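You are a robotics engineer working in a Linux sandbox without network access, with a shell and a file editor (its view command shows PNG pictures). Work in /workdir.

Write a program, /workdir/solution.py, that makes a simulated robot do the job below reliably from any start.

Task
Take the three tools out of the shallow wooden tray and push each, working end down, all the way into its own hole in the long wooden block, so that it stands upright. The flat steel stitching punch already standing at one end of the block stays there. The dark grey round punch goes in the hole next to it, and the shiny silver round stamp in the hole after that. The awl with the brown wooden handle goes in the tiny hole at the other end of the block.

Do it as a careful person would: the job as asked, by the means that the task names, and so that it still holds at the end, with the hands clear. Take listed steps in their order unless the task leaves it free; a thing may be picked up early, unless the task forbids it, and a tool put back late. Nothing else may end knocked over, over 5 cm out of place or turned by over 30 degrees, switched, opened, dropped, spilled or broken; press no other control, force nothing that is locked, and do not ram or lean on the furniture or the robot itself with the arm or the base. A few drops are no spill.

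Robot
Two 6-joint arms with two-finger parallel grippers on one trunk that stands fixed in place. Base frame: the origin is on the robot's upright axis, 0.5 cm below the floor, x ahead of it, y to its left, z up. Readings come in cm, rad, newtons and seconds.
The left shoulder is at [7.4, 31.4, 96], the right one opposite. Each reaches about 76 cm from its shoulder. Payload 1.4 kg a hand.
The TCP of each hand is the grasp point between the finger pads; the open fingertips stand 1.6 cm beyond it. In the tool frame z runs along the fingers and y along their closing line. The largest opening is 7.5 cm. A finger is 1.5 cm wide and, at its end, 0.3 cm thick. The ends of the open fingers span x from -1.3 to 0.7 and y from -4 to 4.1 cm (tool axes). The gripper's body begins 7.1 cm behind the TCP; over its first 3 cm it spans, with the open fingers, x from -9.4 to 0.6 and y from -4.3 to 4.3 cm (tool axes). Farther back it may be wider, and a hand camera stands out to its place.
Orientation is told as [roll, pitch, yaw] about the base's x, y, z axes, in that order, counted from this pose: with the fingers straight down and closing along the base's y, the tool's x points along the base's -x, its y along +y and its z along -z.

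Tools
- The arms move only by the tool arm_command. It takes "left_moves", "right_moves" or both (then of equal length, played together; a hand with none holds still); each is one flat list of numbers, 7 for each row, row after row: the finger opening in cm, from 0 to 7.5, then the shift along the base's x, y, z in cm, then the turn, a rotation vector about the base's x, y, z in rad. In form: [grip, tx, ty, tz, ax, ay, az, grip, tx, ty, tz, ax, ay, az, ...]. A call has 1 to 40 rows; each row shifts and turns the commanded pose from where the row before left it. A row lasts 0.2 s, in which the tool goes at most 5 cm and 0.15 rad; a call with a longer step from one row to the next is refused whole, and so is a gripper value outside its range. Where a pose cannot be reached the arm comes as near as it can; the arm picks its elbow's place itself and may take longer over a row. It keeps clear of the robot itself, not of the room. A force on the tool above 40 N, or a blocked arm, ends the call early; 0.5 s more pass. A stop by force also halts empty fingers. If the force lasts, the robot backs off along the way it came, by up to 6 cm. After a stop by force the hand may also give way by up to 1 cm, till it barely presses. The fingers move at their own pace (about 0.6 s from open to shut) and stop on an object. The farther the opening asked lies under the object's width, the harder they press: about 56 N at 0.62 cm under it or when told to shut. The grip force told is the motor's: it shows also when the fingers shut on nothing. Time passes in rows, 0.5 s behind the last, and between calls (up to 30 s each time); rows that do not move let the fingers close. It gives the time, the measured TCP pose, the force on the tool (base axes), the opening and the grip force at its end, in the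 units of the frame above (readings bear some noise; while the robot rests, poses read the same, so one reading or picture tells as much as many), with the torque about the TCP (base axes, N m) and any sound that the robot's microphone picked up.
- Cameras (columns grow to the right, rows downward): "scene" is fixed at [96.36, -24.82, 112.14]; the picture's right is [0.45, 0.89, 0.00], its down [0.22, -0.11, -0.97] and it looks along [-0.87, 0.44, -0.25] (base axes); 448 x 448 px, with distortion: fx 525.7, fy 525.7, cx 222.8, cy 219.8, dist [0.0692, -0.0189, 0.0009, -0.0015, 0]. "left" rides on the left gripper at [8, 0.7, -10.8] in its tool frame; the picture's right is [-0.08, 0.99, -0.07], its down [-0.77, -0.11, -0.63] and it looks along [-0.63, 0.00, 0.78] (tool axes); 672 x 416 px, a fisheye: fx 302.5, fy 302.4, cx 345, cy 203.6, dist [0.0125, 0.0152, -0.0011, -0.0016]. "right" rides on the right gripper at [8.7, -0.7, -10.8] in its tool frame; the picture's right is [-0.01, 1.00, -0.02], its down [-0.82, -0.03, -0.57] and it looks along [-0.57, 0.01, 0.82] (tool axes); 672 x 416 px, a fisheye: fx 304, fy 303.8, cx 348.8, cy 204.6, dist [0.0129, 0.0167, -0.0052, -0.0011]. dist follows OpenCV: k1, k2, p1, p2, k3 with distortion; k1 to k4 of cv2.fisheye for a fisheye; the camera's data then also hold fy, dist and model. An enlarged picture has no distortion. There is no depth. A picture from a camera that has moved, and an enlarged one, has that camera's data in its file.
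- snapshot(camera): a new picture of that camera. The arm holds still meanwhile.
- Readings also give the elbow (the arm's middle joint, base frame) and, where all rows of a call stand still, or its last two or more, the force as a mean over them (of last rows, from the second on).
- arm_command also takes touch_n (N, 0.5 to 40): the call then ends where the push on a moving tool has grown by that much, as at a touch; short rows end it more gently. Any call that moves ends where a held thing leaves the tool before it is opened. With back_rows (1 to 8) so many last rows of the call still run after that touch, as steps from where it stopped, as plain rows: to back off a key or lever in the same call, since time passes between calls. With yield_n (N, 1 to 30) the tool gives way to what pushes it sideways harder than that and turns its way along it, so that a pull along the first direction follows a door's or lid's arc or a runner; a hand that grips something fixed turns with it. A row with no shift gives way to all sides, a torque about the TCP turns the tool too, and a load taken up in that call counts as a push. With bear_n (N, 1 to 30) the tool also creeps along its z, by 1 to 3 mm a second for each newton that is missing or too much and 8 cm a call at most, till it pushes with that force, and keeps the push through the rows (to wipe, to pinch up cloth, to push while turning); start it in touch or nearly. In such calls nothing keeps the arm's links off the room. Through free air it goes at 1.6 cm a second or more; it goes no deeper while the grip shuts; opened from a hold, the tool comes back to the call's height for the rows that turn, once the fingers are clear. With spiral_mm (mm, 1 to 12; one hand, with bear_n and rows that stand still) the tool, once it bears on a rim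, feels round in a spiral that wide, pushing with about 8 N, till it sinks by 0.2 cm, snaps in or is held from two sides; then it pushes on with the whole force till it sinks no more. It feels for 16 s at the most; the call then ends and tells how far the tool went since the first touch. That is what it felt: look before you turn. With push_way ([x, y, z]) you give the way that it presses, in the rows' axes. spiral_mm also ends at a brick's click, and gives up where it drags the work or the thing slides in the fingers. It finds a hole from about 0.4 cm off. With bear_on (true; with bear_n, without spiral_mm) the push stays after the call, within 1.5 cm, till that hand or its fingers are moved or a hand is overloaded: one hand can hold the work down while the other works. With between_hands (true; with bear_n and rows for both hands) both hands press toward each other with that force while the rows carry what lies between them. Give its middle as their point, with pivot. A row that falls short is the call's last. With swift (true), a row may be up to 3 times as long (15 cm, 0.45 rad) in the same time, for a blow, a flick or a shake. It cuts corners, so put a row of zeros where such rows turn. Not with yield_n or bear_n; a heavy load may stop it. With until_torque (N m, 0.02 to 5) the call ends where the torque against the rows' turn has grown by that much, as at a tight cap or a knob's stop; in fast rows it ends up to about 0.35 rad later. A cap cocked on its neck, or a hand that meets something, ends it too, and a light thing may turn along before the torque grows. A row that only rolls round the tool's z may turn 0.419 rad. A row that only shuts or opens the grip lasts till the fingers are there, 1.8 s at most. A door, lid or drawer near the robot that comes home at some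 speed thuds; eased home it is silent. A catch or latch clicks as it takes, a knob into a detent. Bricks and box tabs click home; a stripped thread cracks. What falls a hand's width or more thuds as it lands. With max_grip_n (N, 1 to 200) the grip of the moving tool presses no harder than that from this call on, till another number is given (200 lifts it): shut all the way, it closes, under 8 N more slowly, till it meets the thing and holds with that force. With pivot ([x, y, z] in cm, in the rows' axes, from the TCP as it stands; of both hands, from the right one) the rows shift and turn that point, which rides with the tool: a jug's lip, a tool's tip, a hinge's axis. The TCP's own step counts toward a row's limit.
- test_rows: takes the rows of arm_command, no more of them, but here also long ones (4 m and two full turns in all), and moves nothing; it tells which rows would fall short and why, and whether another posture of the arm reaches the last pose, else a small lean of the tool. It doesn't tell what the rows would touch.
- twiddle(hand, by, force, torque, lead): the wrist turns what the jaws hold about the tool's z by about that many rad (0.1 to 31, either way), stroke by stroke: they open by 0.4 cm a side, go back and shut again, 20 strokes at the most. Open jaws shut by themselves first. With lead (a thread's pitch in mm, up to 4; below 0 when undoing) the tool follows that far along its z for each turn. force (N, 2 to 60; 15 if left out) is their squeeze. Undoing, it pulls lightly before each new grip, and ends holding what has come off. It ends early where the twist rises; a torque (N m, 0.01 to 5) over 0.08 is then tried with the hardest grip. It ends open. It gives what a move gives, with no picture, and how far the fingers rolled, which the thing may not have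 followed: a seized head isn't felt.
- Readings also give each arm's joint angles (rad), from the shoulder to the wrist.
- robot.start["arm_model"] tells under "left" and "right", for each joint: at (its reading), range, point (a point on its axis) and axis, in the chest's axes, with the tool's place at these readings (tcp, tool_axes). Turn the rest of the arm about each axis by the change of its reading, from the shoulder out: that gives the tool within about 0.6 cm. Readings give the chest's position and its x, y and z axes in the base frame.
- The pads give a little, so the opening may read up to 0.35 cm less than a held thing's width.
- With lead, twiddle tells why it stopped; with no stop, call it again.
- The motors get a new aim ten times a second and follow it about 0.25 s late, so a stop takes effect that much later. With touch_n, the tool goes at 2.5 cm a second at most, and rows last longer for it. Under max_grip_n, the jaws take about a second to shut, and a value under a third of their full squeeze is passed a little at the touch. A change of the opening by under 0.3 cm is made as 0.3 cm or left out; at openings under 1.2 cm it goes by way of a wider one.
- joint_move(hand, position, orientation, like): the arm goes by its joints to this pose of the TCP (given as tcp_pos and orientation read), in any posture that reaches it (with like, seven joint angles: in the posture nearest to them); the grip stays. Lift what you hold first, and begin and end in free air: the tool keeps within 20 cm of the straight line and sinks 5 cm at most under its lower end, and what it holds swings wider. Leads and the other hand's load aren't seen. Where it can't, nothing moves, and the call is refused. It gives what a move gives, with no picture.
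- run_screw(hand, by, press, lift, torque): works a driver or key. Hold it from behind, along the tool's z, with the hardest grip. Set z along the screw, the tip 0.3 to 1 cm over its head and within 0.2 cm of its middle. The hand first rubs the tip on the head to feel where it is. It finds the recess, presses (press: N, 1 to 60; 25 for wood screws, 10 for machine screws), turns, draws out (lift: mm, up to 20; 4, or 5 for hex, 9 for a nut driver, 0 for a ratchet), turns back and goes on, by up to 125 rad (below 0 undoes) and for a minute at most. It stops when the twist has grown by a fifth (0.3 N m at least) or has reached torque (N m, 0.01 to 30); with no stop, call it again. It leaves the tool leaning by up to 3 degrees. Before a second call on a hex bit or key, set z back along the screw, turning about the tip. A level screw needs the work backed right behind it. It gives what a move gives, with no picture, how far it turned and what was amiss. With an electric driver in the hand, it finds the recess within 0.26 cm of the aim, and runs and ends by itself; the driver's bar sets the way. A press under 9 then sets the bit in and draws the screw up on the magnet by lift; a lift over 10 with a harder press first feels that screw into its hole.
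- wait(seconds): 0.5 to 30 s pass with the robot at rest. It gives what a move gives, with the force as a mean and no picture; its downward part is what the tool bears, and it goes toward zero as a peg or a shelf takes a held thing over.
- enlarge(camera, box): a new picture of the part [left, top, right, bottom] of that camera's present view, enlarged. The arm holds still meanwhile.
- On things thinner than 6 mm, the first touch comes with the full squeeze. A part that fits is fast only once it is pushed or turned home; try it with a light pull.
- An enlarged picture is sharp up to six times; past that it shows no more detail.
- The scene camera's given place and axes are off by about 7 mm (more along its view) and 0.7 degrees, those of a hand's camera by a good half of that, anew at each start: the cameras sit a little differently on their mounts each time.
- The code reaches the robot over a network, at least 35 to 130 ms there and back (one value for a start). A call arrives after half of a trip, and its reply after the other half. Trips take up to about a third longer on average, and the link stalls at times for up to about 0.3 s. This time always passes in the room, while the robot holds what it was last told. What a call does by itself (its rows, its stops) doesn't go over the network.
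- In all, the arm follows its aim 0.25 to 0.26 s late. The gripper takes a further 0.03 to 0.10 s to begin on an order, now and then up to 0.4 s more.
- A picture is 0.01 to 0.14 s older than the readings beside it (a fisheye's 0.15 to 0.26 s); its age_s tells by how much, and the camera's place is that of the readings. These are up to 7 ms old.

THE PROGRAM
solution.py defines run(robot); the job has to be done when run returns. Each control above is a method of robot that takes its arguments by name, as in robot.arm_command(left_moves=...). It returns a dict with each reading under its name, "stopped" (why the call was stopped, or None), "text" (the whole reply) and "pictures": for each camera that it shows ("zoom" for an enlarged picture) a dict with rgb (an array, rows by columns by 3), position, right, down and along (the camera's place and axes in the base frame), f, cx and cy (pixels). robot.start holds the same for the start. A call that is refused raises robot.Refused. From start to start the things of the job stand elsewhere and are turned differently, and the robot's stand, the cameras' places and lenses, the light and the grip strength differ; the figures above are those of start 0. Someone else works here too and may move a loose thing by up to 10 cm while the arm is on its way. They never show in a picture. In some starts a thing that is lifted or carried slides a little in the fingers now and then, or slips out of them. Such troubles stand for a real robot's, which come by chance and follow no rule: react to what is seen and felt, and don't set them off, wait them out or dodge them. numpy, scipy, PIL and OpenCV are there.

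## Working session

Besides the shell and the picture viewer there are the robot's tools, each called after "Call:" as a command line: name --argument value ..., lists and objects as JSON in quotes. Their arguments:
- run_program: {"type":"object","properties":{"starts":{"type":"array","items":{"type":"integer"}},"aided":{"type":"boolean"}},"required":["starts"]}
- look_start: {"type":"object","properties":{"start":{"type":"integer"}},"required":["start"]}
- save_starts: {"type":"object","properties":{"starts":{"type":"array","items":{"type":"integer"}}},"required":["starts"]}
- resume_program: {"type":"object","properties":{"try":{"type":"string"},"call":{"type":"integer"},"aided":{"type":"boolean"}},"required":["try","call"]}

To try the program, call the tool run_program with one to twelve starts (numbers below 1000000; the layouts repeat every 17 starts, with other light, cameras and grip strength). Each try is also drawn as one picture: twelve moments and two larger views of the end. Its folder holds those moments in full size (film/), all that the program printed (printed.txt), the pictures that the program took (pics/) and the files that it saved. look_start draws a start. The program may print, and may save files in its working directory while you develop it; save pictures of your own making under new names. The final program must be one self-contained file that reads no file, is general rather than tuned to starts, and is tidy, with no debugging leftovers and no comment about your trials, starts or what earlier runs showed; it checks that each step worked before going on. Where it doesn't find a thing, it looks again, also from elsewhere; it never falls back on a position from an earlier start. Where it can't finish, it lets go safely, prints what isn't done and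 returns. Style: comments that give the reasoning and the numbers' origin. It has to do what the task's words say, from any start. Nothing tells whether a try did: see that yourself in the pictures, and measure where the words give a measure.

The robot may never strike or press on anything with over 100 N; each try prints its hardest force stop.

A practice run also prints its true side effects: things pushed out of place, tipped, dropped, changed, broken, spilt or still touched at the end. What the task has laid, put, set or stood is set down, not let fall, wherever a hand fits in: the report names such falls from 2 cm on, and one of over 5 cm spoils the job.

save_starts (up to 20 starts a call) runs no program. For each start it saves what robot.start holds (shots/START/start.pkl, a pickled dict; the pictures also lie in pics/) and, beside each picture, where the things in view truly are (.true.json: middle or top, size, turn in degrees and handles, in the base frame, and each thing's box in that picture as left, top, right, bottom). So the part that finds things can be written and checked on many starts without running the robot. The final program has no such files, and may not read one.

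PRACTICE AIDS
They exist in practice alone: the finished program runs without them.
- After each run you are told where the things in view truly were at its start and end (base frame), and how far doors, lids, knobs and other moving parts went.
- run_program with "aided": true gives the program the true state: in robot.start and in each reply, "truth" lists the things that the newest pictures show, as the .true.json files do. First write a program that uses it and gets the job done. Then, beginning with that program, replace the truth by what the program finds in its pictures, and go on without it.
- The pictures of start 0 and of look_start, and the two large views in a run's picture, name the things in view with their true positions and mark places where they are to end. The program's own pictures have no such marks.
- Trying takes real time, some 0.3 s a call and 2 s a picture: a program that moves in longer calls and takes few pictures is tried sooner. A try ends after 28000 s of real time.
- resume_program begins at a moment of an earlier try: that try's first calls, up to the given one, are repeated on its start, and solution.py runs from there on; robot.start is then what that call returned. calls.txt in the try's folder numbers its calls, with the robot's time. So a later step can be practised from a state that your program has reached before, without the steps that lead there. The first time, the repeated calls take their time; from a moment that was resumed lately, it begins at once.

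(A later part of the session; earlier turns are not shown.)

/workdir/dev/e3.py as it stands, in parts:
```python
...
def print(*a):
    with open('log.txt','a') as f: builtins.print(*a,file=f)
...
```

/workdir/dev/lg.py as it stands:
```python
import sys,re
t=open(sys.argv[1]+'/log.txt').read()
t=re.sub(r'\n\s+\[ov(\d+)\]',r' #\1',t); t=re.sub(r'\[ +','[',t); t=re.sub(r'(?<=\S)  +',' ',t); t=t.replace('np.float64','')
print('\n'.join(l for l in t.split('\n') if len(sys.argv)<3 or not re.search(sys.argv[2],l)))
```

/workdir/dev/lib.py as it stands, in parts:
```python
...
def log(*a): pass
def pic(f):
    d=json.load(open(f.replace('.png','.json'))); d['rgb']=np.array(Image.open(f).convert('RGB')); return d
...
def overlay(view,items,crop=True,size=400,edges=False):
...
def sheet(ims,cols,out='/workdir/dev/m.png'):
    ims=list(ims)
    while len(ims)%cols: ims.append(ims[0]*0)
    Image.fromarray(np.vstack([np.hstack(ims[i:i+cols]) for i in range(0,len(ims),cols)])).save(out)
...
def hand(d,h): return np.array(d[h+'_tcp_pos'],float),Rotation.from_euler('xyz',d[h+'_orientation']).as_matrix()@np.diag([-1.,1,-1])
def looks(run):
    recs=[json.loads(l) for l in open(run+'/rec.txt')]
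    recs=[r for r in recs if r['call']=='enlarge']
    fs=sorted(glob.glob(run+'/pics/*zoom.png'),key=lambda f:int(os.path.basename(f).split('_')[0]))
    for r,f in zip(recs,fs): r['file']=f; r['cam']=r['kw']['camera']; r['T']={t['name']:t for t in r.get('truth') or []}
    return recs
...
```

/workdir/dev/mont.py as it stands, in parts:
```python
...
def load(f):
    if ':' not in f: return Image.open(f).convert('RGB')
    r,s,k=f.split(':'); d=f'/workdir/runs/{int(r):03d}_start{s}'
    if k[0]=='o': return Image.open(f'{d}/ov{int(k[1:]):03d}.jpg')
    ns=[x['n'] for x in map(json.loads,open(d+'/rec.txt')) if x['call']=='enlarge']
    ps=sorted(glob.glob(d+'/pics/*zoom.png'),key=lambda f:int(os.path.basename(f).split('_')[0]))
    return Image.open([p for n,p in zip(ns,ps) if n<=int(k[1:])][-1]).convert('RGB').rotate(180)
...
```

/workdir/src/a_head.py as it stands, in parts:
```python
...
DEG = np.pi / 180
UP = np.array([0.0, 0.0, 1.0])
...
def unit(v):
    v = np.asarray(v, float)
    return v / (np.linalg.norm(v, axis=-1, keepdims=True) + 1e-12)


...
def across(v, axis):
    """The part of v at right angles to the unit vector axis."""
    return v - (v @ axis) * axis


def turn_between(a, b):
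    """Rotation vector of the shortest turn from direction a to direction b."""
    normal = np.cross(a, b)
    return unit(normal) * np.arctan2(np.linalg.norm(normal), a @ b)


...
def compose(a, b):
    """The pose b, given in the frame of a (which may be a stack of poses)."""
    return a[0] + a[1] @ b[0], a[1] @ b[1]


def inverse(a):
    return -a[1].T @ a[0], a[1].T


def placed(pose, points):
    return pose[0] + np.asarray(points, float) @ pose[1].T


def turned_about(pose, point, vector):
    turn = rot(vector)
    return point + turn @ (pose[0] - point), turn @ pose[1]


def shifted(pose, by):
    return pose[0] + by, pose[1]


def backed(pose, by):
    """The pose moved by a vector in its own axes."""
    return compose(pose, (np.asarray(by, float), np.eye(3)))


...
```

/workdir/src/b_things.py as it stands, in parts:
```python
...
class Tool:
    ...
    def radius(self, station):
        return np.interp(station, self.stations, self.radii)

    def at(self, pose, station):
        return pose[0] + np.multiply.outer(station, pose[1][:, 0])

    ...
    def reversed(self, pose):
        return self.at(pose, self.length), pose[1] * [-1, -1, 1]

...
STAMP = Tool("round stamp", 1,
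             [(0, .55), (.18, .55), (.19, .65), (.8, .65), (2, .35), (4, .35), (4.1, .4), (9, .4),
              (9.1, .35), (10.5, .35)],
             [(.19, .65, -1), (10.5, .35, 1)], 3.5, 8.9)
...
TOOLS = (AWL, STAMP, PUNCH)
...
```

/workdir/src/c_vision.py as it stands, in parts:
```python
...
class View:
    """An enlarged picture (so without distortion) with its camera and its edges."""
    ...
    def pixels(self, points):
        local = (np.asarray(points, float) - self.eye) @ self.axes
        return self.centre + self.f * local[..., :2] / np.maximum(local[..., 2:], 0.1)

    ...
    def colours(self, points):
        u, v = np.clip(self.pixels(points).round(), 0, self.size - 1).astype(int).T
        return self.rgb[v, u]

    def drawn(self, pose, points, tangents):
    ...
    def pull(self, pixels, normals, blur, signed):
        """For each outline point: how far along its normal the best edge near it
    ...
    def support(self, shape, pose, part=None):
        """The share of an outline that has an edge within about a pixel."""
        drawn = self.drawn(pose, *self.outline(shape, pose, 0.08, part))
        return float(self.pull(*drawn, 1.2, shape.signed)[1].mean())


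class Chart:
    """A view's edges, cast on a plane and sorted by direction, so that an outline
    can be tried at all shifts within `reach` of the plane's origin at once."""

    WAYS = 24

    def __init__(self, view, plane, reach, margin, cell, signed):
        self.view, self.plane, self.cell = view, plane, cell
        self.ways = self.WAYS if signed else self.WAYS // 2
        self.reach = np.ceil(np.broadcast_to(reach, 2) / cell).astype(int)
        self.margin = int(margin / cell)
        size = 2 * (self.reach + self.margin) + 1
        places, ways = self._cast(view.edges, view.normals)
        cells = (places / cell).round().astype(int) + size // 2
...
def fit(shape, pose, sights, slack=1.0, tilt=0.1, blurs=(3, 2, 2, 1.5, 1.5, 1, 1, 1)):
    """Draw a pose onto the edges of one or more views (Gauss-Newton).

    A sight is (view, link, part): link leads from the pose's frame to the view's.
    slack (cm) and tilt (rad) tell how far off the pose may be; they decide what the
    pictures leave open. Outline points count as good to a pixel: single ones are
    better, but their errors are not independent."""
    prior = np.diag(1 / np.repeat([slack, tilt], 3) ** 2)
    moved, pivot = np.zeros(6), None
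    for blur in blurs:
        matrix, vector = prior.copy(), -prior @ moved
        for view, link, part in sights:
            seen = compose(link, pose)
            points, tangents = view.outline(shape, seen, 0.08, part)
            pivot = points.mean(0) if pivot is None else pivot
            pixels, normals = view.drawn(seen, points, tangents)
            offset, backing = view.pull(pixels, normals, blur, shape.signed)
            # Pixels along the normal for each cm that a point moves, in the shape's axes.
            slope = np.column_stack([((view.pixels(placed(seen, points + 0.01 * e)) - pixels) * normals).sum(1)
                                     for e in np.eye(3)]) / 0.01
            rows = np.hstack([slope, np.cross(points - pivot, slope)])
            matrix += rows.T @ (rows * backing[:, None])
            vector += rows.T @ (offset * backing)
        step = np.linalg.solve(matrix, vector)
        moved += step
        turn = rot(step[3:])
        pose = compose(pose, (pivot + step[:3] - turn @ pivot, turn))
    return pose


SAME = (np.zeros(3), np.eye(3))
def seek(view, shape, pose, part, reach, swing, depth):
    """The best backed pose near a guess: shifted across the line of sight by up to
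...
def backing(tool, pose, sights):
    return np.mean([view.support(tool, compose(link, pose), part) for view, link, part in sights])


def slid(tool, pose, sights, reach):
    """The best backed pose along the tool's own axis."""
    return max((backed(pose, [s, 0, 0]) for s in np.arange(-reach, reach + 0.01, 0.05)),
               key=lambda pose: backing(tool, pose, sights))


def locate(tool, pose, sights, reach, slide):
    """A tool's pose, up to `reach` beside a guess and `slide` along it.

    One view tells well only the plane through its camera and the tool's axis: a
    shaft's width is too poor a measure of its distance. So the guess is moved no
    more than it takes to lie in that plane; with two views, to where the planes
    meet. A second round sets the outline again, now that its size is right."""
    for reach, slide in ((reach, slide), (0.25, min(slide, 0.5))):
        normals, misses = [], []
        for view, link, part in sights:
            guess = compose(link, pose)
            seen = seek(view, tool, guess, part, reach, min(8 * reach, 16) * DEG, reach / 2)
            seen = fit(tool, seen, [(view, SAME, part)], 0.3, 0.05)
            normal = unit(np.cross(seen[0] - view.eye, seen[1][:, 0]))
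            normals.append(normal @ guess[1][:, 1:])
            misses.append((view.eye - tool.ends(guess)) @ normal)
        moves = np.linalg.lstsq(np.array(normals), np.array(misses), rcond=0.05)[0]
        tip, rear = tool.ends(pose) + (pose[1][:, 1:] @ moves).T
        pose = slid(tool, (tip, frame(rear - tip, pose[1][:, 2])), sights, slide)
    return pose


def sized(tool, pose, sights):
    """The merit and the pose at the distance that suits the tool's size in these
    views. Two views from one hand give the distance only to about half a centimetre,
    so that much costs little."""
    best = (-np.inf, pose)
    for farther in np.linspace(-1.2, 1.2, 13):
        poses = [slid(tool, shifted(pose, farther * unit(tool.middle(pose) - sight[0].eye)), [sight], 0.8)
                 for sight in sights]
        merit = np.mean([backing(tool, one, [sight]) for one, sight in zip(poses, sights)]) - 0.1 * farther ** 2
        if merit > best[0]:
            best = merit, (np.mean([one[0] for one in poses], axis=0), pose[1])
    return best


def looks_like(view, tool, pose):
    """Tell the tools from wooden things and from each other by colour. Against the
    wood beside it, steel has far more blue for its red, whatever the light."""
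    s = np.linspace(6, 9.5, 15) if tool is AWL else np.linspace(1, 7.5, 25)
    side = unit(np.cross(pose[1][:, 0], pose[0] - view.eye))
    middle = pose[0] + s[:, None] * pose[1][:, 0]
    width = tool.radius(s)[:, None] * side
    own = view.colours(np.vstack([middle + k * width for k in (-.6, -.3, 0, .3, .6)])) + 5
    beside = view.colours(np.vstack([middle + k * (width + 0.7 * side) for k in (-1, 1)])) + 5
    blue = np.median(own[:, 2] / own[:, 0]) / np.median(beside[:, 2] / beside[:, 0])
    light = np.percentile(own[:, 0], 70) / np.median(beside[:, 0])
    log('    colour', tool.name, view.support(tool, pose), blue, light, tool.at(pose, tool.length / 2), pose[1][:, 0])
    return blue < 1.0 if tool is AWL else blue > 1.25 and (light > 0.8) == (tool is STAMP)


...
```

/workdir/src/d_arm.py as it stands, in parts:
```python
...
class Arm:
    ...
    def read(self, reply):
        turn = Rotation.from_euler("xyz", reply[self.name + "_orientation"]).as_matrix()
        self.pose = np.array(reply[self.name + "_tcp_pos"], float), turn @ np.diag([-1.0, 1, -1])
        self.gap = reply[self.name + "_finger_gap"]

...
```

View /workdir/runs/013_start107/film.png

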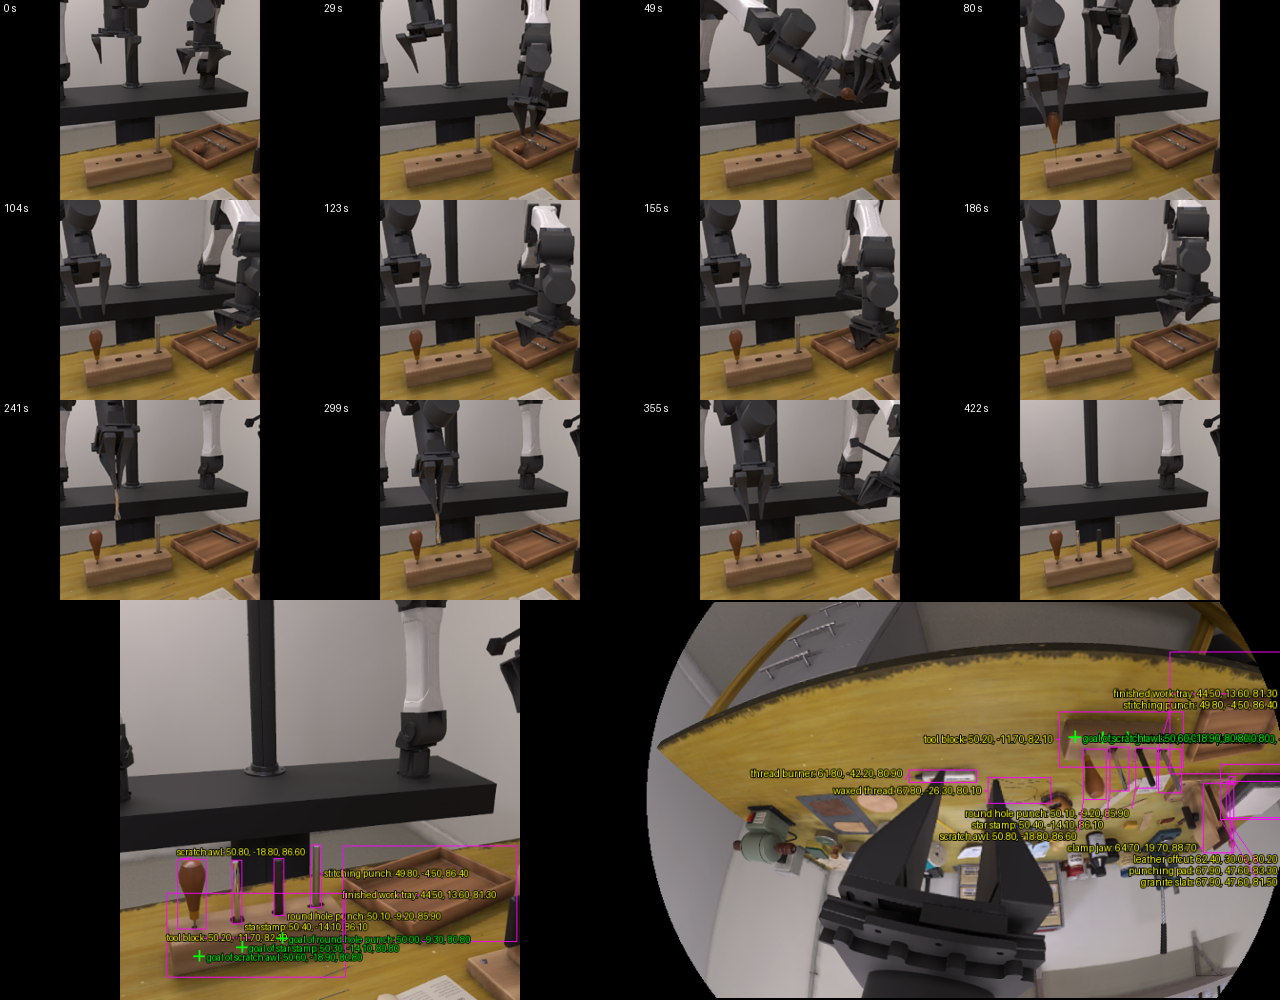

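```bash
cd /workdir && python dev/st.py 013
```

```text
013_start2 cal ['0.82', '0.78'] ["END 285.8 ['awl', 'round punch', 'round stamp']"]
    awl   M.72/.19 G.71 d-0.3 L1.18 M.61 G.58 R2.72 hhiP | S0.65 B0.97 z-3.2 lean4
    stamp M.68/.51 G.75 d-0.2 L0.64 M.77 G.70 R0.68 hhiP | S0.62 B0.87 z-3.2 lean1
    punch M.82/.58 G.74 d-0.1 L0.90 M.81 G.76 R0.92 hhiP | S0.86 B0.82 z-3.2 lean1
013_start101 cal ['0.68', '0.81'] ["END 401.0 ['awl', 'round stamp']"]
    awl   
        <<10 16.5 the awl is no longer where it was seen>> M.71/.2 G.72 d-0.0 L1.23 M.53 G.48 R2.62 hiP | S0.67 B0.97 z-3.3 lean7
    stamp M.87/.57 G.69 d-0.8 L0.65 M.5 G.69 R0.65 hhhiP | S0.78 B0.84 z-3.3 lean1
    punch M.91/.65 G.87 d-0.4 L0.90 M.6 G.78 R0.90 hi 
        <<152 281.3 the block is no longer where it was seen>> hhhhiP 
        <<183 321.2 the round punch does not stand in its hole>> M.35/.32 
        <<201 350.5 the round punch is not where it was expected>> 
        <<209 365.5 the round punch is no longer where it was seen>> M.39/.13 G.54 d-0.1 R0.90 LAY 
        <<227 396.0 the right arm has no clear way>> LAY 
        <<227 396.0 the right arm has no clear way>> LAY 
        <<227 396.0 the right arm has no clear way>> LAY 
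        <<227 396.0 the right arm has no clear way>> LAY 
        <<227 396.0 the right arm has no clear way>> LAY 
        <<227 396.0 the right arm has no clear way>> LAY | S0.53 B0.48 z-2.2 lean2
013_start103 cal ['0.62', '0.74'] ["END 602.3 ['awl', 'round stamp']"]
    awl   M.55/.08 G.55 d0.0 L1.14 M.47 G.51 R2.70 hhiP | S0.60 B0.96 z-3.4 lean2
    stamp M.55/.46 G.49 d-1.3 
        <<68 112.9 the fingers met something above the round stamp>> M.62/.49 G.82 d-0.4 L0.66 M.52 G.61 R0.67 hhhihhiP | S0.60 B0.79 z-3.2 lean0
    punch M.83/.56 G.77 d-0.3 L0.91 M.64 G.68 R0.91 {164 None ['right hand out of reach, approached as far as the arm can: row 26 (row 26: the arm would meet the other ar} 
        <<164 288.9 the right arm was stopped on its way>> {171 None ['right hand out of reach, approached as far as the arm can: row 26 (row 26: the arm would meet the other ar} 
        <<171 318.5 the right arm was stopped on its way>> {178 None ['right hand out of reach, approached as far as the arm can: row 27 (row 27: the arm would meet the other ar} 
        <<178 348.0 the right arm was stopped on its way>> {185 None ['right hand out of reach, approached as far as the arm can: row 26 (row 26: the arm would meet the other ar} 
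        <<185 377.7 the right arm was stopped on its way>> {192 None ['right hand out of reach, approached as far as the arm can: row 26 (row 26: the arm would meet the other ar} 
        <<192 408.6 the right arm was stopped on its way>> {199 None ['right hand out of reach, approached as far as the arm can: row 26 (row 26: the arm would meet the other ar} 
        <<199 439.4 the right arm was stopped on its way>> {206 None ['right hand out of reach, approached as far as the arm can: row 26 (row 26: the arm would meet the other ar} 
        <<206 470.6 the right arm was stopped on its way>> {213 None ['right hand out of reach, approached as far as the arm can: row 27 (row 27: the arm would meet the other ar} 
        <<213 500.8 the right arm was stopped on its way>> {220 None ['right hand out of reach, approached as far as the arm can: row 27 (row 27: the arm would meet the other ar} 
        <<220 532.4 the right arm was stopped on its way>> {227 None ['right hand out of reach, approached as far as the arm can: row 26 (row 26: the arm would meet the other ar} 
        <<227 563.4 the right arm was stopped on its way>> LAY
013_start105 cal ['0.86', '0.8'] ["END 334.9 ['awl', 'round punch', 'round stamp']"]
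    awl   
        <<10 20.1 the awl is no longer where it was seen>> M.77/.21 G.72 d-0.5 L1.25 M.67 G.60 R2.72 hhhhhiP | S0.65 B0.96 z-3.1 lean9
    stamp M.83/.55 G.75 d-0.2 L0.64 M.81 G.82 R0.70 hhiP | S0.74 B0.84 z-3.2 lean0
    punch 
        <<124 222.7 the round punch is no longer where it was seen>> M.87/.6 G.82 d-0.0 L0.90 M.8 G.75 R0.93 hhiP | S0.84 B0.85 z-3.1 lean1
013_start107 cal ['0.78', '0.86'] ["END 421.9 ['awl', 'round punch', 'round stamp']"]
    awl   M.68/.22 G.64 d0.0 L1.18 M.55 G.50 R2.74 hhiP | S0.66 B0.98 z-3.3 lean2
    stamp M.6/.49 G.50 d-1.2 
        <<68 110.6 the fingers met something above the round stamp>> M.5/.45 G.54 d-0.7 L1.10 
        <<83 132.9 the left hand missed the round stamp: it shut to 1.1 cm>> M.55/.45 G.47 d-0.8 L1.08 
        <<98 155.1 the left hand missed the round stamp: it shut to 1.08 cm>> M.5/.43 G.49 d-0.6 L1.06 
        <<113 176.7 the left hand missed the round stamp: it shut to 1.06 cm>> M.65/.49 G.76 d-0.3 L0.66 M.78 G.73 R0.62 hhhhihihihhihihi 
        <<195 291.8 the round stamp does not go into its hole>> hhiP | S0.73 B0.85 z-3.2 lean0
    punch M.88/.6 G.79 d-0.1 L0.92 M.73 G.70 R0.92 hhhiP | S0.87 B0.84 z-3.2 lean1
013_start108 cal ['0.83', '0.83'] ["END 560.0 ['awl', 'round stamp']"]
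    awl   M.59/.09 G.62 d-0.1 L1.09 M.6 G.56 R2.72 hhhiP | S0.66 B0.96 z-3.1 lean6
    stamp M.64/.52 G.84 d-0.5 L0.67 M.61 G.69 R0.70 hhhiP | S0.78 B0.84 z-3.2 lean0
    punch M.88/.6 G.87 d-0.2 L0.93 {127 stopped in row 8 (left hand): the held thing left the tool; the commanded pose is now the measured one ['stopped } 
        <<127 216.7 the round punch has slipped out of the fingers>> M.89/.62 G.80 d-0.1 L0.90 M.83 G.79 R0.93 {161 None ['right hand out of reach, approached as far as the arm can: row 17 (row 17: the arm would meet the other ar} 
        <<161 295.4 the right arm was stopped on its way>> {168 None ['right hand out of reach, approached as far as the arm can: row 17 (row 17: the arm would meet the other ar} 
        <<168 322.7 the right arm was stopped on its way>> {175 None ['right hand out of reach, approached as far as the arm can: row 17 (row 17: the arm would meet the other ar} 
        <<175 350.2 the right arm was stopped on its way>> {182 None ['right hand out of reach, approached as far as the arm can: row 17 (row 17: the arm would meet the other ar} 
        <<182 377.8 the right arm was stopped on its way>> {189 None ['right hand out of reach, approached as far as the arm can: row 17 (row 17: the arm would meet the other ar} 
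        <<189 405.5 the right arm was stopped on its way>> {196 None ['right hand out of reach, approached as far as the arm can: row 17 (row 17: the arm would meet the other ar} 
        <<196 434.9 the right arm was stopped on its way>> {203 None ['right hand out of reach, approached as far as the arm can: row 16 (row 16: the arm would meet the other ar} 
        <<203 464.2 the right arm was stopped on its way>> {210 None ['right hand out of reach, approached as far as the arm can: row 17 (row 17: the arm would meet the other ar} 
        <<210 493.3 the right arm was stopped on its way>> {217 None ['right hand out of reach, approached as far as the arm can: row 17 (row 17: the arm would meet the other ar} 
        <<217 522.1 the right arm was stopped on its way>> LAY
```

```bash
cd /workdir && python dev/lg.py runs/013_start107 'travel|posts' | sed -n '/===== round stamp/,/handover/p' | cut -c1-200 | head -60
```

```text
===== round stamp 91.5
    colour round stamp 0.64 1.72 1.14 [44.2 13.72 80.65] [-0.93 -0.36 0.01]
  grasp left 3.5 (-1, 0) 0 0.51
    colour round stamp 0.69 1.8 1.21 [44.76 13.82 79.3 ] [-0.93 -0.37 0.01]
  grasp left 3.5 (-1, 0) 0 0.54
measure [(0.6), (0.49)] [44.5 13.79 80.25] [0.5 0.06 -0.95] [-0.93 -0.37 -0.02] [0.01 -1.46 0.25] #019 #020
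  grasp left 3.5 (-1, 0) 0 0.52
glance 0.5 [0.1 -0.22 -0.01] [-0. -0.01 0.26] #021
down [-0.16 0.03 -1.24] [1.4, 0.8, 6.8]
TROUBLE 68 110.6 the fingers met something above the round stamp
    colour round stamp 0.69 1.69 1.15 [44.21 13.45 80.57] [-0.94 -0.35 -0. ]
  grasp left 3.5 (-1, -5) 0 0.63
    colour round stamp 0.73 1.82 1.22 [44.98 13.96 79.16] [-0.93 -0.37 -0.05]
  grasp left 3.5 (-1, 0) 0 0.53
measure [(0.5), (0.45)] [44.92 13.96 80.72] [0.31 0.03 -1.54] [-0.93 -0.37 -0.02] [-0.02 1.78 0.47] #022 #023
  grasp left 3.5 (-1, -5) 0 0.61
glance 0.54 [-0.1 -0.32 -0.01] [0.04 -0.04 0.61] #024
down [-0.09 0. -0.73] [-2.7, 1.8, 3.5]
  take left 1.1 [1.3, -0.3, 4.2] [0.5, 0.3, -2.4]
TROUBLE 83 132.9 the left hand missed the round stamp: it shut to 1.1 cm
    colour round stamp 0.68 1.69 1.16 [44.32 13.28 80.62] [-0.95 -0.31 -0. ]
  grasp left 3.5 (-1, -5) 0 0.62
    colour round stamp 0.7 1.82 1.21 [44.8 13.59 79.5 ] [-0.94 -0.33 -0.03]
  grasp left 3.5 (-1, 0) 0 0.52
measure [(0.55), (0.45)] [44.47 13.48 80.65] [0.6 0.01 -1.14] [-0.94 -0.33 -0.01] [-0. 1.08 0.08] #025 #026
  grasp left 3.5 (-1, -5) 0 0.62
glance 0.47 [-1.25 -0.12 0.08] [0.03 -0.02 0.45] #027
down [0.23 0.02 -0.84] [-7.2, 1.3, 3.1]
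  take left 1.08 [-5.2, 1.0, 2.1] [0.0, 0.1, -2.9]
TROUBLE 98 155.1 the left hand missed the round stamp: it shut to 1.08 cm
    colour round stamp 0.69 1.68 1.16 [44.49 13.12 80.52] [-0.96 -0.3 -0.01]
  grasp left 3.5 (-1, -5) 0 0.61
    colour round stamp 0.74 1.8 1.18 [45.31 13.55 79.03] [-0.95 -0.31 -0.04]
  grasp left 3.5 (-1, 0) 0 0.51
measure [(0.5), (0.43)] [44.96 13.47 80.9 ] [0.61 0.01 -1.86] [-0.95 -0.31 -0.05] [-0. -0.69 0.15] #028 #029
  grasp left 3.5 (-1, -5) 0 0.6
glance 0.49 [-0.3 -0.26 -0.01] [0. -0.01 0.15] #030
down [0.05 -0.03 -0.55] [-4.5, 2.0, 1.7]
  take left 1.06 [-1.1, 0.7, 1.5] [1.1, 0.4, -2.2]
TROUBLE 113 176.7 the left hand missed the round stamp: it shut to 1.06 cm
    colour round stamp 0.69 1.68 1.16 [44.55 12.93 80.49] [-0.96 -0.28 -0.02]
  grasp left 3.5 (-1, -5) 0 0.61
    colour round stamp 0.71 1.81 1.19 [45.38 13.3 79.13] [-0.96 -0.3 -0.01]
  grasp left 3.5 (-1, -5) 0 0.63
measure [(0.65), (0.49)] [44. 12.95 81.22] [1.49 0.08 -2.22] [-0.96 -0.29 -0.04] [0.04 -1.8 0.39] #031 #032
  grasp left 3.5 (-1, -5) 0 0.61
glance 0.76 [0.15 -0.21 -0.02] [0. -0. 0.01] #033
down [-0.11 -0.14 -0.26] [0.4, 0.1, 2.5]
  take left 0.66 [-2.4, 0.8, 3.1] [-0.3, -0.5, -2.1]
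  handover [49.94 13.18 92.41] [-0.84 -0.22 0.5 ] 0.31 3.34 3 [-0.02 0.74 1.4 0.92 -1.09 -0.67] [0.9 0.37 1.86 -0.09 0.07 -1.49]
```

```bash
cd /workdir && python dev/mont.py 3 500 13:107:c74 13:107:o22 13:107:o23 13:107:o24 13:107:o32 13:107:o33
```

```text
(no output)
```

View /workdir/dev/m.png

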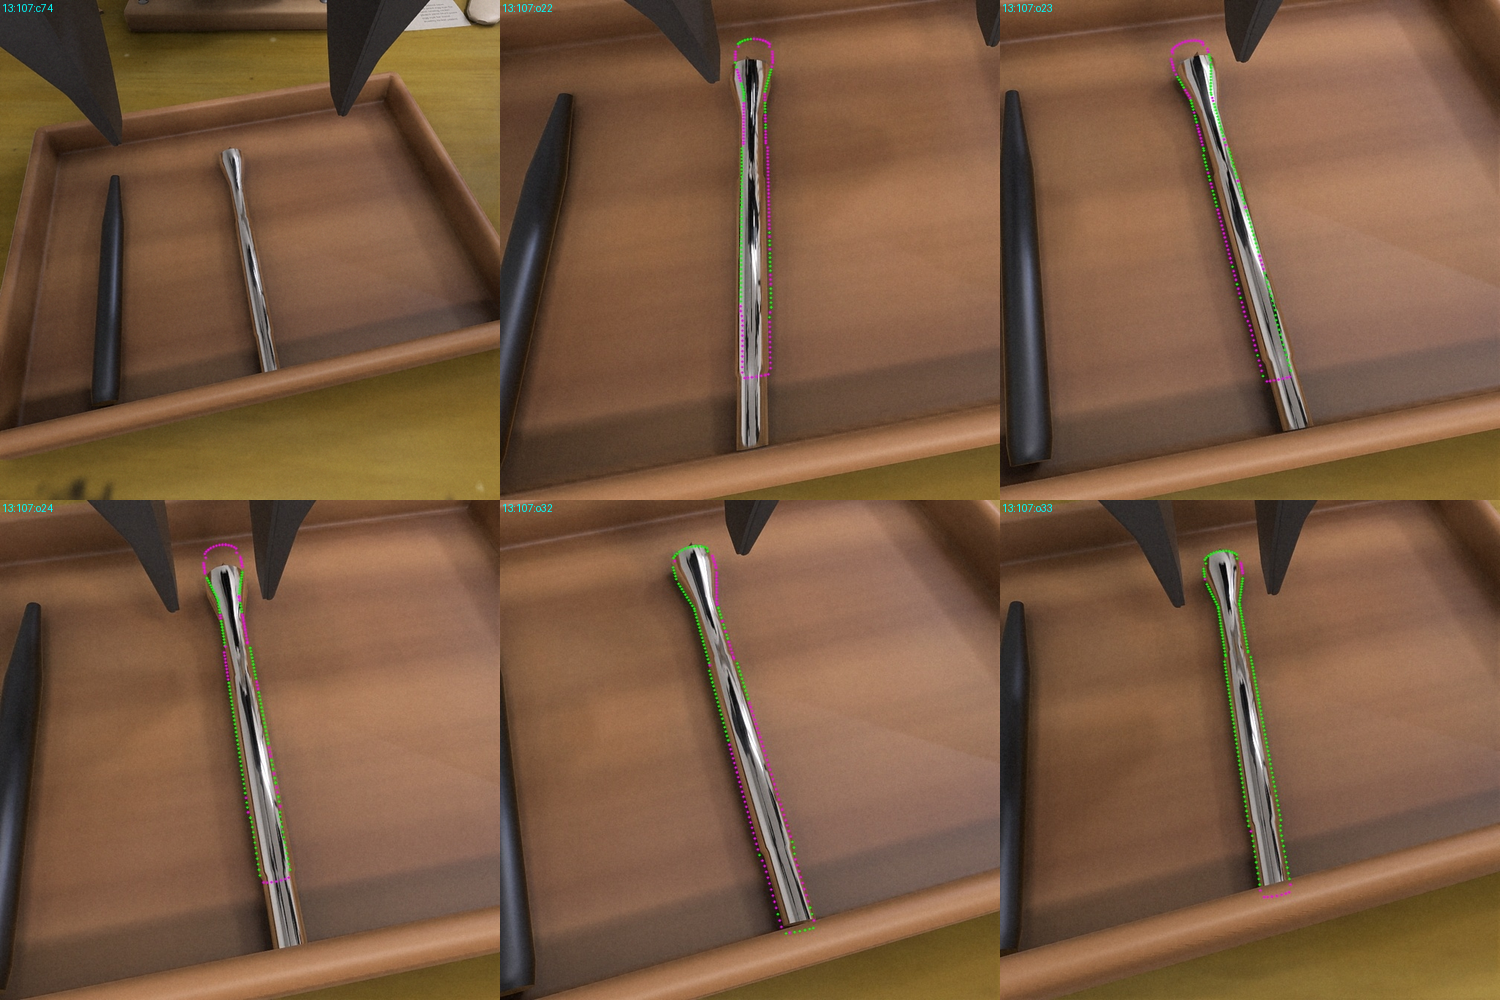

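```bash
cd /workdir && python dev/lg.py runs/013_start107 'travel|posts|colour|block ' | sed -n '/===== round stamp/,/===== round punch/p' | sed -n '/insertion/,$p' | sed 's/moved.*//' | cut -c1-130 | head -50; python - <<'E'
exec(open('/workdir/dev/lib.py').read())
# disagreement of both arms about the block
for d in sorted(glob.glob('/workdir/runs/01[23]_*')):
    L=looks(d); F=[json.loads(l) for l in open(d+'/fits.txt')]
    out=[]
    for a,b in zip(F,F[1:]):
        if len(a['items'])==2 and len(b['items'])==2 and a['look']==b['look']:
            P=[]
            for f,r in ((a,L[a['look']-2]),(b,L[a['look']-1])):
                p=np.array(f['items'][1][1]),np.array(f['items'][1][2]); h=hand(r,r['cam'])
                P.append((p[0],turned_about(p,h[0],turn_between(p[1][:,2],UP))[0]))
            out.append(np.r_[P[1][0]-P[0][1],P[1][1]-P[0][1]])
    out=np.array(out); print(d[-12:],out[0],out[len(out)//2],out[-1])
E
```

```text
  insertion right 0.3 0.0 8.84
block? [49.9 -11.74 84.04] 0.96 [50.03 -11.95 84.06] [0.03 -0. 1. ]
  observer (50, 30, 40)
sight [-0.1 0.11 3.77] [0.01 0.03 1. ] [0.72, 0.87] 
  steer 0.8 [0.04 -0.41 -2.97] err [0.11 -0.24 0.25] [-0.9, 0.6, 1.3]
sight [0.07 -0.35 1.05] [0.01 0.01 1. ] [0.76, 0.85] 
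  steer 0.8 [-0.07 0.35 -0.25] err [0.15 -0.19 -0.16] [3.9, 1.1, 0.1]
sight [0.15 -0.14 0.6 ] [0. 0. 1.] [0.79, 0.85] 
  steer 0.8 [-0.15 0.14 0.2 ] err [-0.15 0.14 -0.16] [7.8, 4.2, -0.2]
sight [-0.14 0.16 0.65] [0. 0. 1.] [0.63, 0.83] 
  steer 0.8 [0.14 -0.16 0.15] err [-0.04 0.18 -0.1 ] [-3.1, -0.7, -0.9]
sight [-0.11 0.15 0.73] [0. 0. 1.] [0.74, 0.83] 
  steer -1.2 [0.11 -0.15 -1.93] err [0.01 -0.38 1.18] [5.3, 2.3, 6.0]
sight [0.1 -0.5 -0.01] [-0. 0.02 1. ] [0.75, 0.86] 
  steer 0.8 [-0.1 0.5 0.81] err [-0.06 0.01 -0.24] [0.6, 0.1, -2.9]
sight [-0.1 0.08 0.5 ] [-0. 0.01 1. ] [0.78, 0.84] 
  steer -1.2 [0.1 -0.08 -1.7 ] err [0.04 -0.25 1.11] [2.3, 0.7, 4.4]
sight [0.07 -0.43 -0.01] [-0.01 0.02 1. ] [0.76, 0.87] 
  steer 0.8 [-0.07 0.43 0.81] err [0.01 -0.16 0.28] [1.7, -0.2, -1.4]
sight [-0.02 -0.17 0.99] [-0.01 0.03 1. ] [0.72, 0.82] 
  steer -1.2 [0.09 -0.09 -2.19] err [0. -0.16 1.07] [-4.2, -1.4, 1.6]
sight [0.13 -0.39 -0.01] [-0.01 0.02 1. ] [0.76, 0.87] 
  steer 0.8 [-0.13 0.39 0.81] err [0.09 -0.3 0.35] [3.3, 2.3, -2.8]
sight [0.13 -0.41 1.03] [-0.01 0.04 1. ] [0.75, 0.83] 
  steer 0.8 [-0.02 0.08 -0.23] err [-0. 0. 0.35] [-4.6, -2.1, -2.5]
sight [-0.07 -0.02 1.22] [0. -0. 1.] [0.72, 0.85] 
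  steer -1.2 [0.07 0.02 -2.42] err [0.04 -0.32 1.18] [1.8, 1.2, 3.1]
sight [0.08 -0.49 -0.02] [-0. 0.01 1. ] [0.76, 0.86] 
  steer 0.8 [-0.08 0.49 0.82] err [-0.01 0.11 -0.07] [6.0, 2.1, -1.0]
sight [-0.14 0.1 0.68] [-0. 0.01 1. ] [0.63, 0.84] 
  steer -1.2 [0.14 -0.1 -1.88] err [0.02 -0.05 0.67] [0.6, -0.7, 1.7]
sight [0.02 -0.11 -0.46] [-0. 0.02 1. ] [0.75, 0.82] 
  steer 0.8 [-0.02 0.11 1.26] err [-0.06 -0.22 0.24] [-0.9, -0.3, -3.2]
sight [0.07 -0.24 0.95] [-0.01 0.03 1. ] [0.74, 0.83] 
  steer -1.2 [-0. -0.01 -2.15] err [0.07 -0.17 1.08] [0.1, -0.8, 3.9]
sight [0.13 -0.38 -0.02] [-0.01 0.03 1. ] [0.74, 0.87] 
TROUBLE 195 291.8 the round stamp does not go into its hole
  insertion right 0.3 0.0 8.62
block? [50.21 -11.89 83.95] 0.97 [49.98 -11.92 84.04] [0.03 -0. 1. ]
  observer (50, 25, 36)
sight [-0.14 -0.31 3.53] [0. 0.02 1. ] [0.72, 0.84] 
  steer 0.8 [0.14 0.31 -2.73] err [0.02 -0.25 0.19] [0.1, -0.8, 1.4]
sight [-0.12 -0.44 1.03] [0. 0.03 1. ] [0.73, 0.87] 
  steer 0.8 [0.1 0.2 -0.23] err [-0.09 -0.17 -0.16] [-3.5, -1.3, -1.5]
sight [0. -0.13 0.6 ] [0. 0. 1.] [0.76, 0.84] 
  steer -1.2 [-0. 0.13 -1.8 ] err [-0.09 0.05 -0.06] [0.2, 0.8, 0.9]
sight [-0.03 0.11 -1.24] [0. -0. 1.] [0.78, 0.87] 
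  steer -4.0 [0.03 -0.11 -2.76] err [0.01 -0.05 0.77] [-0.7, 0.6, 4.1]
sight [0.03 -0.1 -3.18] [-0. -0. 1.] [0.76, 0.87] 
sight [0.01 -0.13 -3.22] [0. -0. 1.] [0.69, 0.87] 
s/012_start0 [-0.78 -1.07  1.14 -0.6  -0.28  0.86] [-0.55 -1.15  1.34 -0.72 -0.39  0.62] [-0.44 -1.02  1.57 -0.77 -0.29  0.57]Traceback (most recent call last):
  File "<stdin>", line 13, in <module>
IndexError: index 0 is out of bounds for axis 0 with size 0
```

```bash
cd /workdir && mkdir -p old/src3 && cp src/* old/src3/ && python - <<'E'
import re
p='/workdir/src/c_vision.py'; t=open(p).read()
t=t.replace('''        return float(self.pull(*drawn, 1.2, shape.signed)[1].mean())
''','''        return float(self.pull(*drawn, 1.2, shape.signed)[1].mean())

    def cuts(self, tool, pose, stations):
        """Colours across a tool at these stations: five on it, one on either side."""
        side = unit(np.cross(pose[1][:, 0], pose[0] - self.eye))
        middle, width = tool.at(pose, stations), tool.radius(stations)[:, None] * side
        return (self.colours([middle + k * width for k in (-.6, -.3, 0, .3, .6)]),
                self.colours([middle + k * (width + 0.6 * side) for k in (-1, 1)]))

    def contrast(self, tool, pose, stations):
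        """How clearly the tool differs there from both its sides (0 to 1). Wood grain
        changes a colour by a tenth or so."""
        own, beside = (np.log(colours) for colours in self.cuts(tool, pose, stations))
        change = np.abs(own - beside[:, None]).max(-1).min(0).mean(0)
        return change ** 2 / (change ** 2 + 0.2 ** 2)
''')
t=t.replace('''        u, v = np.clip(self.pixels(points).round(), 0, self.size - 1).astype(int).T
        return self.rgb[v, u]
''','''        at = np.clip(self.pixels(points).round(), 0, self.size - 1).astype(int)
        return self.rgb[at[..., 1], at[..., 0]] + 5     # so that ratios of near black stay sane
''')
old=t[t.index('def slid('):t.index('def locate(')]
t=t.replace(old,'''def ending(tool, pose, sights):
    """How clearly the tool's body stops where its ends should be (up to 1)."""
    near = np.linspace(0.05, 1.2, 8)
    steps = [np.diff(view.contrast(tool, compose(link, pose), end + way * np.r_[near, -near]).reshape(2, -1).mean(1))
             for view, link, part in sights for end, way in ((0, -1), (tool.length, 1))
             if not part or part[0] <= end <= part[1]]
    return np.sum(steps) / (2 * len(sights))


def merit(tool, pose, sights):
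    """The long sides of a shaft back its outline wherever it is slid to, so its
    ends are given a weight of their own."""
    return backing(tool, pose, sights) + ENDW * ending(tool, pose, sights)
ENDW = 0.3


def slid(tool, pose, sights, reach):
    """The best pose along the tool's own axis."""
    return max((backed(pose, [s, 0, 0]) for s in np.arange(-reach, reach + 0.01, 0.05)),
               key=lambda pose: merit(tool, pose, sights))


''')
t=t.replace('''        merit = np.mean([backing(tool, one, [sight]) for one, sight in zip(poses, sights)]) - 0.1 * farther ** 2
        if merit > best[0]:
            best = merit, (''','''        score = np.mean([merit(tool, one, [sight]) for one, sight in zip(poses, sights)]) - 0.1 * farther ** 2
        if score > best[0]:
            best = score, (''')
old=t[t.index("    side = unit(np.cross(pose[1][:, 0], pose[0] - view.eye))"):t.index("    log('    colour'")]
t=t.replace(old,'''    own, beside = view.cuts(tool, pose, s)
    blue = np.median(own[..., 2] / own[..., 0]) / np.median(beside[..., 2] / beside[..., 0])
    light = np.percentile(own[..., 0], 70) / np.median(beside[..., 0])
''')
t=t.replace("prior = np.diag(1 / np.repeat([slack, tilt], 3) ** 2)","prior = np.diag(1 / np.r_[slack * np.ones(3), tilt * np.ones(3)] ** 2)")
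open(p,'w').write(t)
E
cat > dev/t8.py <<'E'
# replay measure pairs with perturbed guesses
exec(open('/workdir/dev/lib.py').read())
ENDW=float(sys.argv[1]); names=sys.argv[2]; TOOL={t.name:t for t in TOOLS}
rng=np.random.default_rng(0)
for d in sorted(sum([glob.glob(f'/workdir/runs/{r}_*') for r in sys.argv[3:]],[])):
    L=looks(d); F=[json.loads(l) for l in open(d+'/fits.txt')]
    for a,b in zip(F,F[1:]):
        if len(a['items'])==1 and len(b['items'])==1 and a['look']==b['look'] and a['items'][0][0]!='block':
            tool=TOOL[a['items'][0][0]]
            if tool.name.split()[-1][0] not in names: continue
            pose=np.array(a['items'][0][1]),np.array(a['items'][0][2])
            S=[]
            for f,r in ((a,L[a['look']-2]),(b,L[a['look']-1])):
                v=View(pic(r['file'])); v.eye=np.array(f['eye']); S.append((v,SAME,None))
            R=[];t0=time.time()
            for k in range(3):
                g=backed(pose,rng.uniform(-1,1,3)*(k>0))
                q=locate(tool,g,S,1.5,2.5); m,q=sized(tool,q,S)
                R.append(np.r_[m,placed(inverse(pose),tool.middle(q))[0]-tool.length/2,(tool.middle(q)-tool.middle(pose))@unit(across(pose[0]-v.eye,pose[1][:,0]))])
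            m2=sized(tool,tool.reversed(q),S)[0]
            print(d[-8:],a['ov'],tool.name[-5:],'tray' if pose[0][2]<85 else 'air ',*R,f'rev {m2:.2f} end {ending(tool,q,S):.2f} t{(time.time()-t0)/3:.1f}',flush=True)
E
(python dev/t8.py 0 s 013 > dev/a.out &  python dev/t8.py 0.3 s 013 > dev/b.out; wait); cat dev/a.out; echo; cat dev/b.out
```

```text
start101 17 stamp tray [ 0.87 -0.   -0.  ] [0.87 0.01 0.  ] [ 0.87 -0.01 -0.  ] rev 0.57 end 0.59 t1.7
start101 20 stamp air  [ 0.68 -0.03 -0.17] [ 0.67 -0.07 -0.16] [ 0.68 -0.04 -0.17] rev 0.47 end 0.47 t1.7
start103 19 stamp tray [ 0.55 -0.    0.02] [ 0.62  0.67 -0.79] [ 0.6   0.65 -0.79] rev 0.49 end 0.42 t1.8
start103 22 stamp tray [ 0.62  0.   -0.  ] [ 0.64  0.13 -0.19] [ 0.63 -0.   -0.  ] rev 0.49 end 0.56 t1.6
start103 25 stamp air  [ 0.52 -0.   -0.  ] [ 0.52  0.11 -0.16] [ 0.53 -0.02 -0.  ] rev 0.38 end 0.29 t1.5
start105 25 stamp tray [0.83 0.02 0.  ] [0.83 0.   0.  ] [ 0.83 -0.    0.  ] rev 0.59 end 0.32 t1.7
start105 28 stamp air  [0.81 0.02 0.  ] [ 0.81  0.01 -0.  ] [ 0.81  0.18 -0.17] rev 0.54 end 0.32 t1.7
start107 19 stamp tray [ 0.6   0.12 -0.24] [ 0.67  0.31 -0.44] [ 0.6   0.1  -0.24] rev 0.45 end 0.47 t1.7
start107 22 stamp tray [ 0.5  -0.09  0.17] [ 0.51  0.02 -0.01] [0.6  0.65 0.16] rev 0.46 end 0.51 t1.9
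start107 25 stamp tray [ 0.48 -0.54 -0.15] [0.56 0.03 0.22] [ 0.58  0.4  -0.19] rev 0.42 end 0.55 t2.0
start107 28 stamp tray [ 0.52 -0.06 -0.01] [0.58 0.5  0.19] [0.58 0.49 0.19] rev 0.46 end 0.48 t1.9
start107 31 stamp tray [ 0.61 -0.15  0.2 ] [ 0.58 -0.52  0.57] [ 0.66  0.   -0.  ] rev 0.49 end 0.52 t1.9
start107 34 stamp air  [ 0.72 -0.02  0.1 ] [ 0.72 -0.16  0.27] [ 0.78  0.12 -0.14] rev 0.53 end 0.43 t1.7
start108 21 stamp tray [0.66 0.33 0.15] [ 0.65  0.02 -0.01] [ 0.65  0.03 -0.  ] rev 0.45 end 0.51 t1.8
start108 24 stamp air  [0.61 0.   0.  ] [0.6 0.  0. ] [0.61 0.02 0.  ] rev 0.50 end 0.19 t1.7
3_start2 19 stamp tray [ 0.78  0.01 -0.04] [ 0.78  0.02 -0.04] [ 0.68 -0.03  0.01] rev 0.48 end 0.61 t1.8
3_start2 22 stamp air  [ 0.77 -0.    0.  ] [0.77 0.02 0.  ] [0.78 0.02 0.  ] rev 0.54 end 0.52 t1.7

start101 17 stamp tray [ 1.04 -0.   -0.  ] [ 1.04 -0.02  0.  ] [ 1.04 -0.01 -0.  ] rev 0.74 end 0.59 t1.7
start101 20 stamp air  [ 0.83 -0.05 -0.17] [ 0.82 -0.07 -0.16] [ 0.82 -0.07 -0.17] rev 0.61 end 0.46 t1.6
start103 19 stamp tray [ 0.69  0.42 -0.38] [ 0.74  0.67 -0.79] [ 0.73  0.67 -0.97] rev 0.51 end 0.46 t1.7
start103 22 stamp tray [ 0.8   0.1  -0.19] [ 0.82  0.13 -0.19] [ 0.8   0.12 -0.19] rev 0.66 end 0.59 t1.7
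start103 25 stamp air  [ 0.63  0.12 -0.17] [ 0.63  0.08 -0.16] [ 0.63  0.08 -0.17] rev 0.48 end 0.37 t1.5
start105 25 stamp tray [ 0.93 -0.01  0.  ] [ 0.9  -0.54  0.15] [ 0.94 -0.    0.  ] rev 0.74 end 0.34 t1.7
start105 28 stamp air  [0.91 0.02 0.  ] [ 0.91  0.04 -0.  ] [ 0.91  0.03 -0.  ] rev 0.61 end 0.32 t1.6
start107 19 stamp tray [ 0.74  0.14 -0.18] [ 0.73  0.14 -0.18] [ 0.73  0.27 -0.36] rev 0.60 end 0.52 t1.8
start107 22 stamp tray [0.71 0.6  0.18] [0.71 0.6  0.19] [ 0.74  0.79 -0.02] rev 0.60 end 0.51 t1.7
start107 25 stamp tray [0.7  0.1  0.06] [ 0.72  0.31 -0.16] [ 0.75  0.42 -0.2 ] rev 0.58 end 0.56 t1.8
start107 28 stamp tray [0.68 0.44 0.23] [ 0.79  0.65 -0.05] [0.72 0.51 0.18] rev 0.60 end 0.49 t1.7
start107 31 stamp tray [ 0.76 -0.15  0.2 ] [ 0.72 -0.36  0.4 ] [ 0.82  0.   -0.  ] rev 0.65 end 0.52 t1.7
start107 34 stamp air  [ 0.86 -0.02  0.1 ] [ 0.86 -0.01  0.1 ] [ 0.91 -0.    0.  ] rev 0.63 end 0.48 t1.6
start108 21 stamp tray [0.82 0.3  0.17] [0.83 0.31 0.16] [0.82 0.3  0.18] rev 0.65 end 0.58 t1.7
start108 24 stamp air  [0.66 0.   0.  ] [0.66 0.03 0.  ] [0.66 0.02 0.  ] rev 0.53 end 0.19 t1.5
3_start2 19 stamp tray [ 0.98 -0.02 -0.04] [0.87 0.   0.  ] [ 0.87 -0.06  0.01] rev 0.67 end 0.60 t1.6
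3_start2 22 stamp air  [0.93 0.02 0.  ] [0.93 0.02 0.  ] [0.94 0.02 0.  ] rev 0.69 end 0.52 t1.7
```

```bash
cd /workdir && python - <<'E'
exec(open('/workdir/dev/lib.py').read())
S={}
for f in glob.glob('/workdir/shots/*/pics/000_*.true.json'):
    for t in json.load(open(f))['things']:
        if t['name'] in ('scratch awl','star stamp','round hole punch','tool block','finished work tray','stitching punch'): S.setdefault(t['name'],set()).add(tuple(t['size']))
for k,v in S.items(): print(k,sorted(v)[:3],sorted(v)[-1],len(v))
d='/workdir/runs/013_start107'
L=looks(d); F=[json.loads(l) for l in open(d+'/fits.txt')]
tool=STAMP; ims=[]
for ov in (19,22,25):
    a,b=F[ov-1],F[ov]
    pose=np.array(a['items'][0][1]),np.array(a['items'][0][2])
    for f,r in ((a,L[a['look']-2]),(b,L[a['look']-1])):
        v=View(pic(r['file'])); v.eye=np.array(f['eye']); S=[(v,SAME,None)]
        R=[]
        for far in np.arange(-3,1.1,0.5):
            g=shifted(pose,far*unit(tool.middle(pose)-v.eye))
            q=seek(v,tool,g,None,2,3*DEG,0); q=fit(tool,q,S,[.3,.3,.001],0.05)
            R.append((backing(tool,q,S),ending(tool,q,S),q))
        print(ov,np.array([r[0] for r in R]),np.array([r[1] for r in R]))
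        q=max(R,key=lambda r:r[0]+.3*r[1])[2]; print('    ',tool.middle(q),q[1][:,0],v.eye)
        ims.append(overlay(v,[(tool,q,None)],size=500,edges=True)[::-1,::-1])
sheet(ims,3)
E
```

```text
round hole punch [(1.0, 1.0, 10.0)] (1.0, 1.0, 10.0) 1
star stamp [(1.2, 1.2, 10.5)] (1.2, 1.2, 10.5) 1
scratch awl [(2.9, 2.9, 11.5)] (2.9, 2.9, 11.5) 1
stitching punch [(1.6, 0.9, 11.0)] (1.6, 0.9, 11.0) 1
tool block [(20.0, 5.5, 4.0)] (20.0, 5.5, 4.0) 1
finished work tray [(18.7, 13.1, 2.3), (18.9, 13.2, 2.4), (19.4, 13.6, 2.4)] (21.3, 14.9, 2.7) 11
19 [0.46 0.5  0.65 0.83 0.76 0.69 0.74 0.71 0.73] [0.41 0.41 0.53 0.58 0.53 0.43 0.36 0.3  0.27]
     [43.34 13.26 81.46] [-0.93 -0.37 -0.02] [39.61  8.38 95.38]
19 [0.59 0.59 0.64 0.65 0.69 0.68 0.65 0.71 0.79] [0.46 0.52 0.54 0.67 0.61 0.59 0.45 0.45 0.39]
     [44.84 13.52 79.47] [-0.92 -0.38 -0.09] [36.97 14.92 95.89]
22 [0.42 0.48 0.55 0.8  0.81 0.67 0.71 0.71 0.73] [0.31 0.27 0.44 0.61 0.59 0.41 0.36 0.25 0.23]
     [43.45 13.36 81.26] [-0.93 -0.37 -0.03] [39.91  8.42 95.32]
22 [0.57 0.56 0.62 0.58 0.71 0.69 0.66 0.66 0.74] [0.28 0.47 0.56 0.65 0.68 0.56 0.59 0.41 0.39]
     [43.66 13.5  81.36] [-0.93 -0.36 -0.  ] [37.26 15.19 95.94]
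25 [0.46 0.45 0.5  0.67 0.83 0.71 0.68 0.7  0.72] [0.28 0.34 0.42 0.57 0.6  0.5  0.47 0.36 0.36]
     [43.37 13.1  81.36] [-0.94 -0.33 -0.02] [39.32  8.26 95.72]
25 [0.55 0.57 0.58 0.59 0.68 0.67 0.66 0.66 0.7 ] [0.43 0.46 0.57 0.71 0.68 0.53 0.48 0.37 0.37]
     [43.67 13.27 81.49] [-0.95 -0.32  0.01] [37.11 15.16 96.1 ]
```

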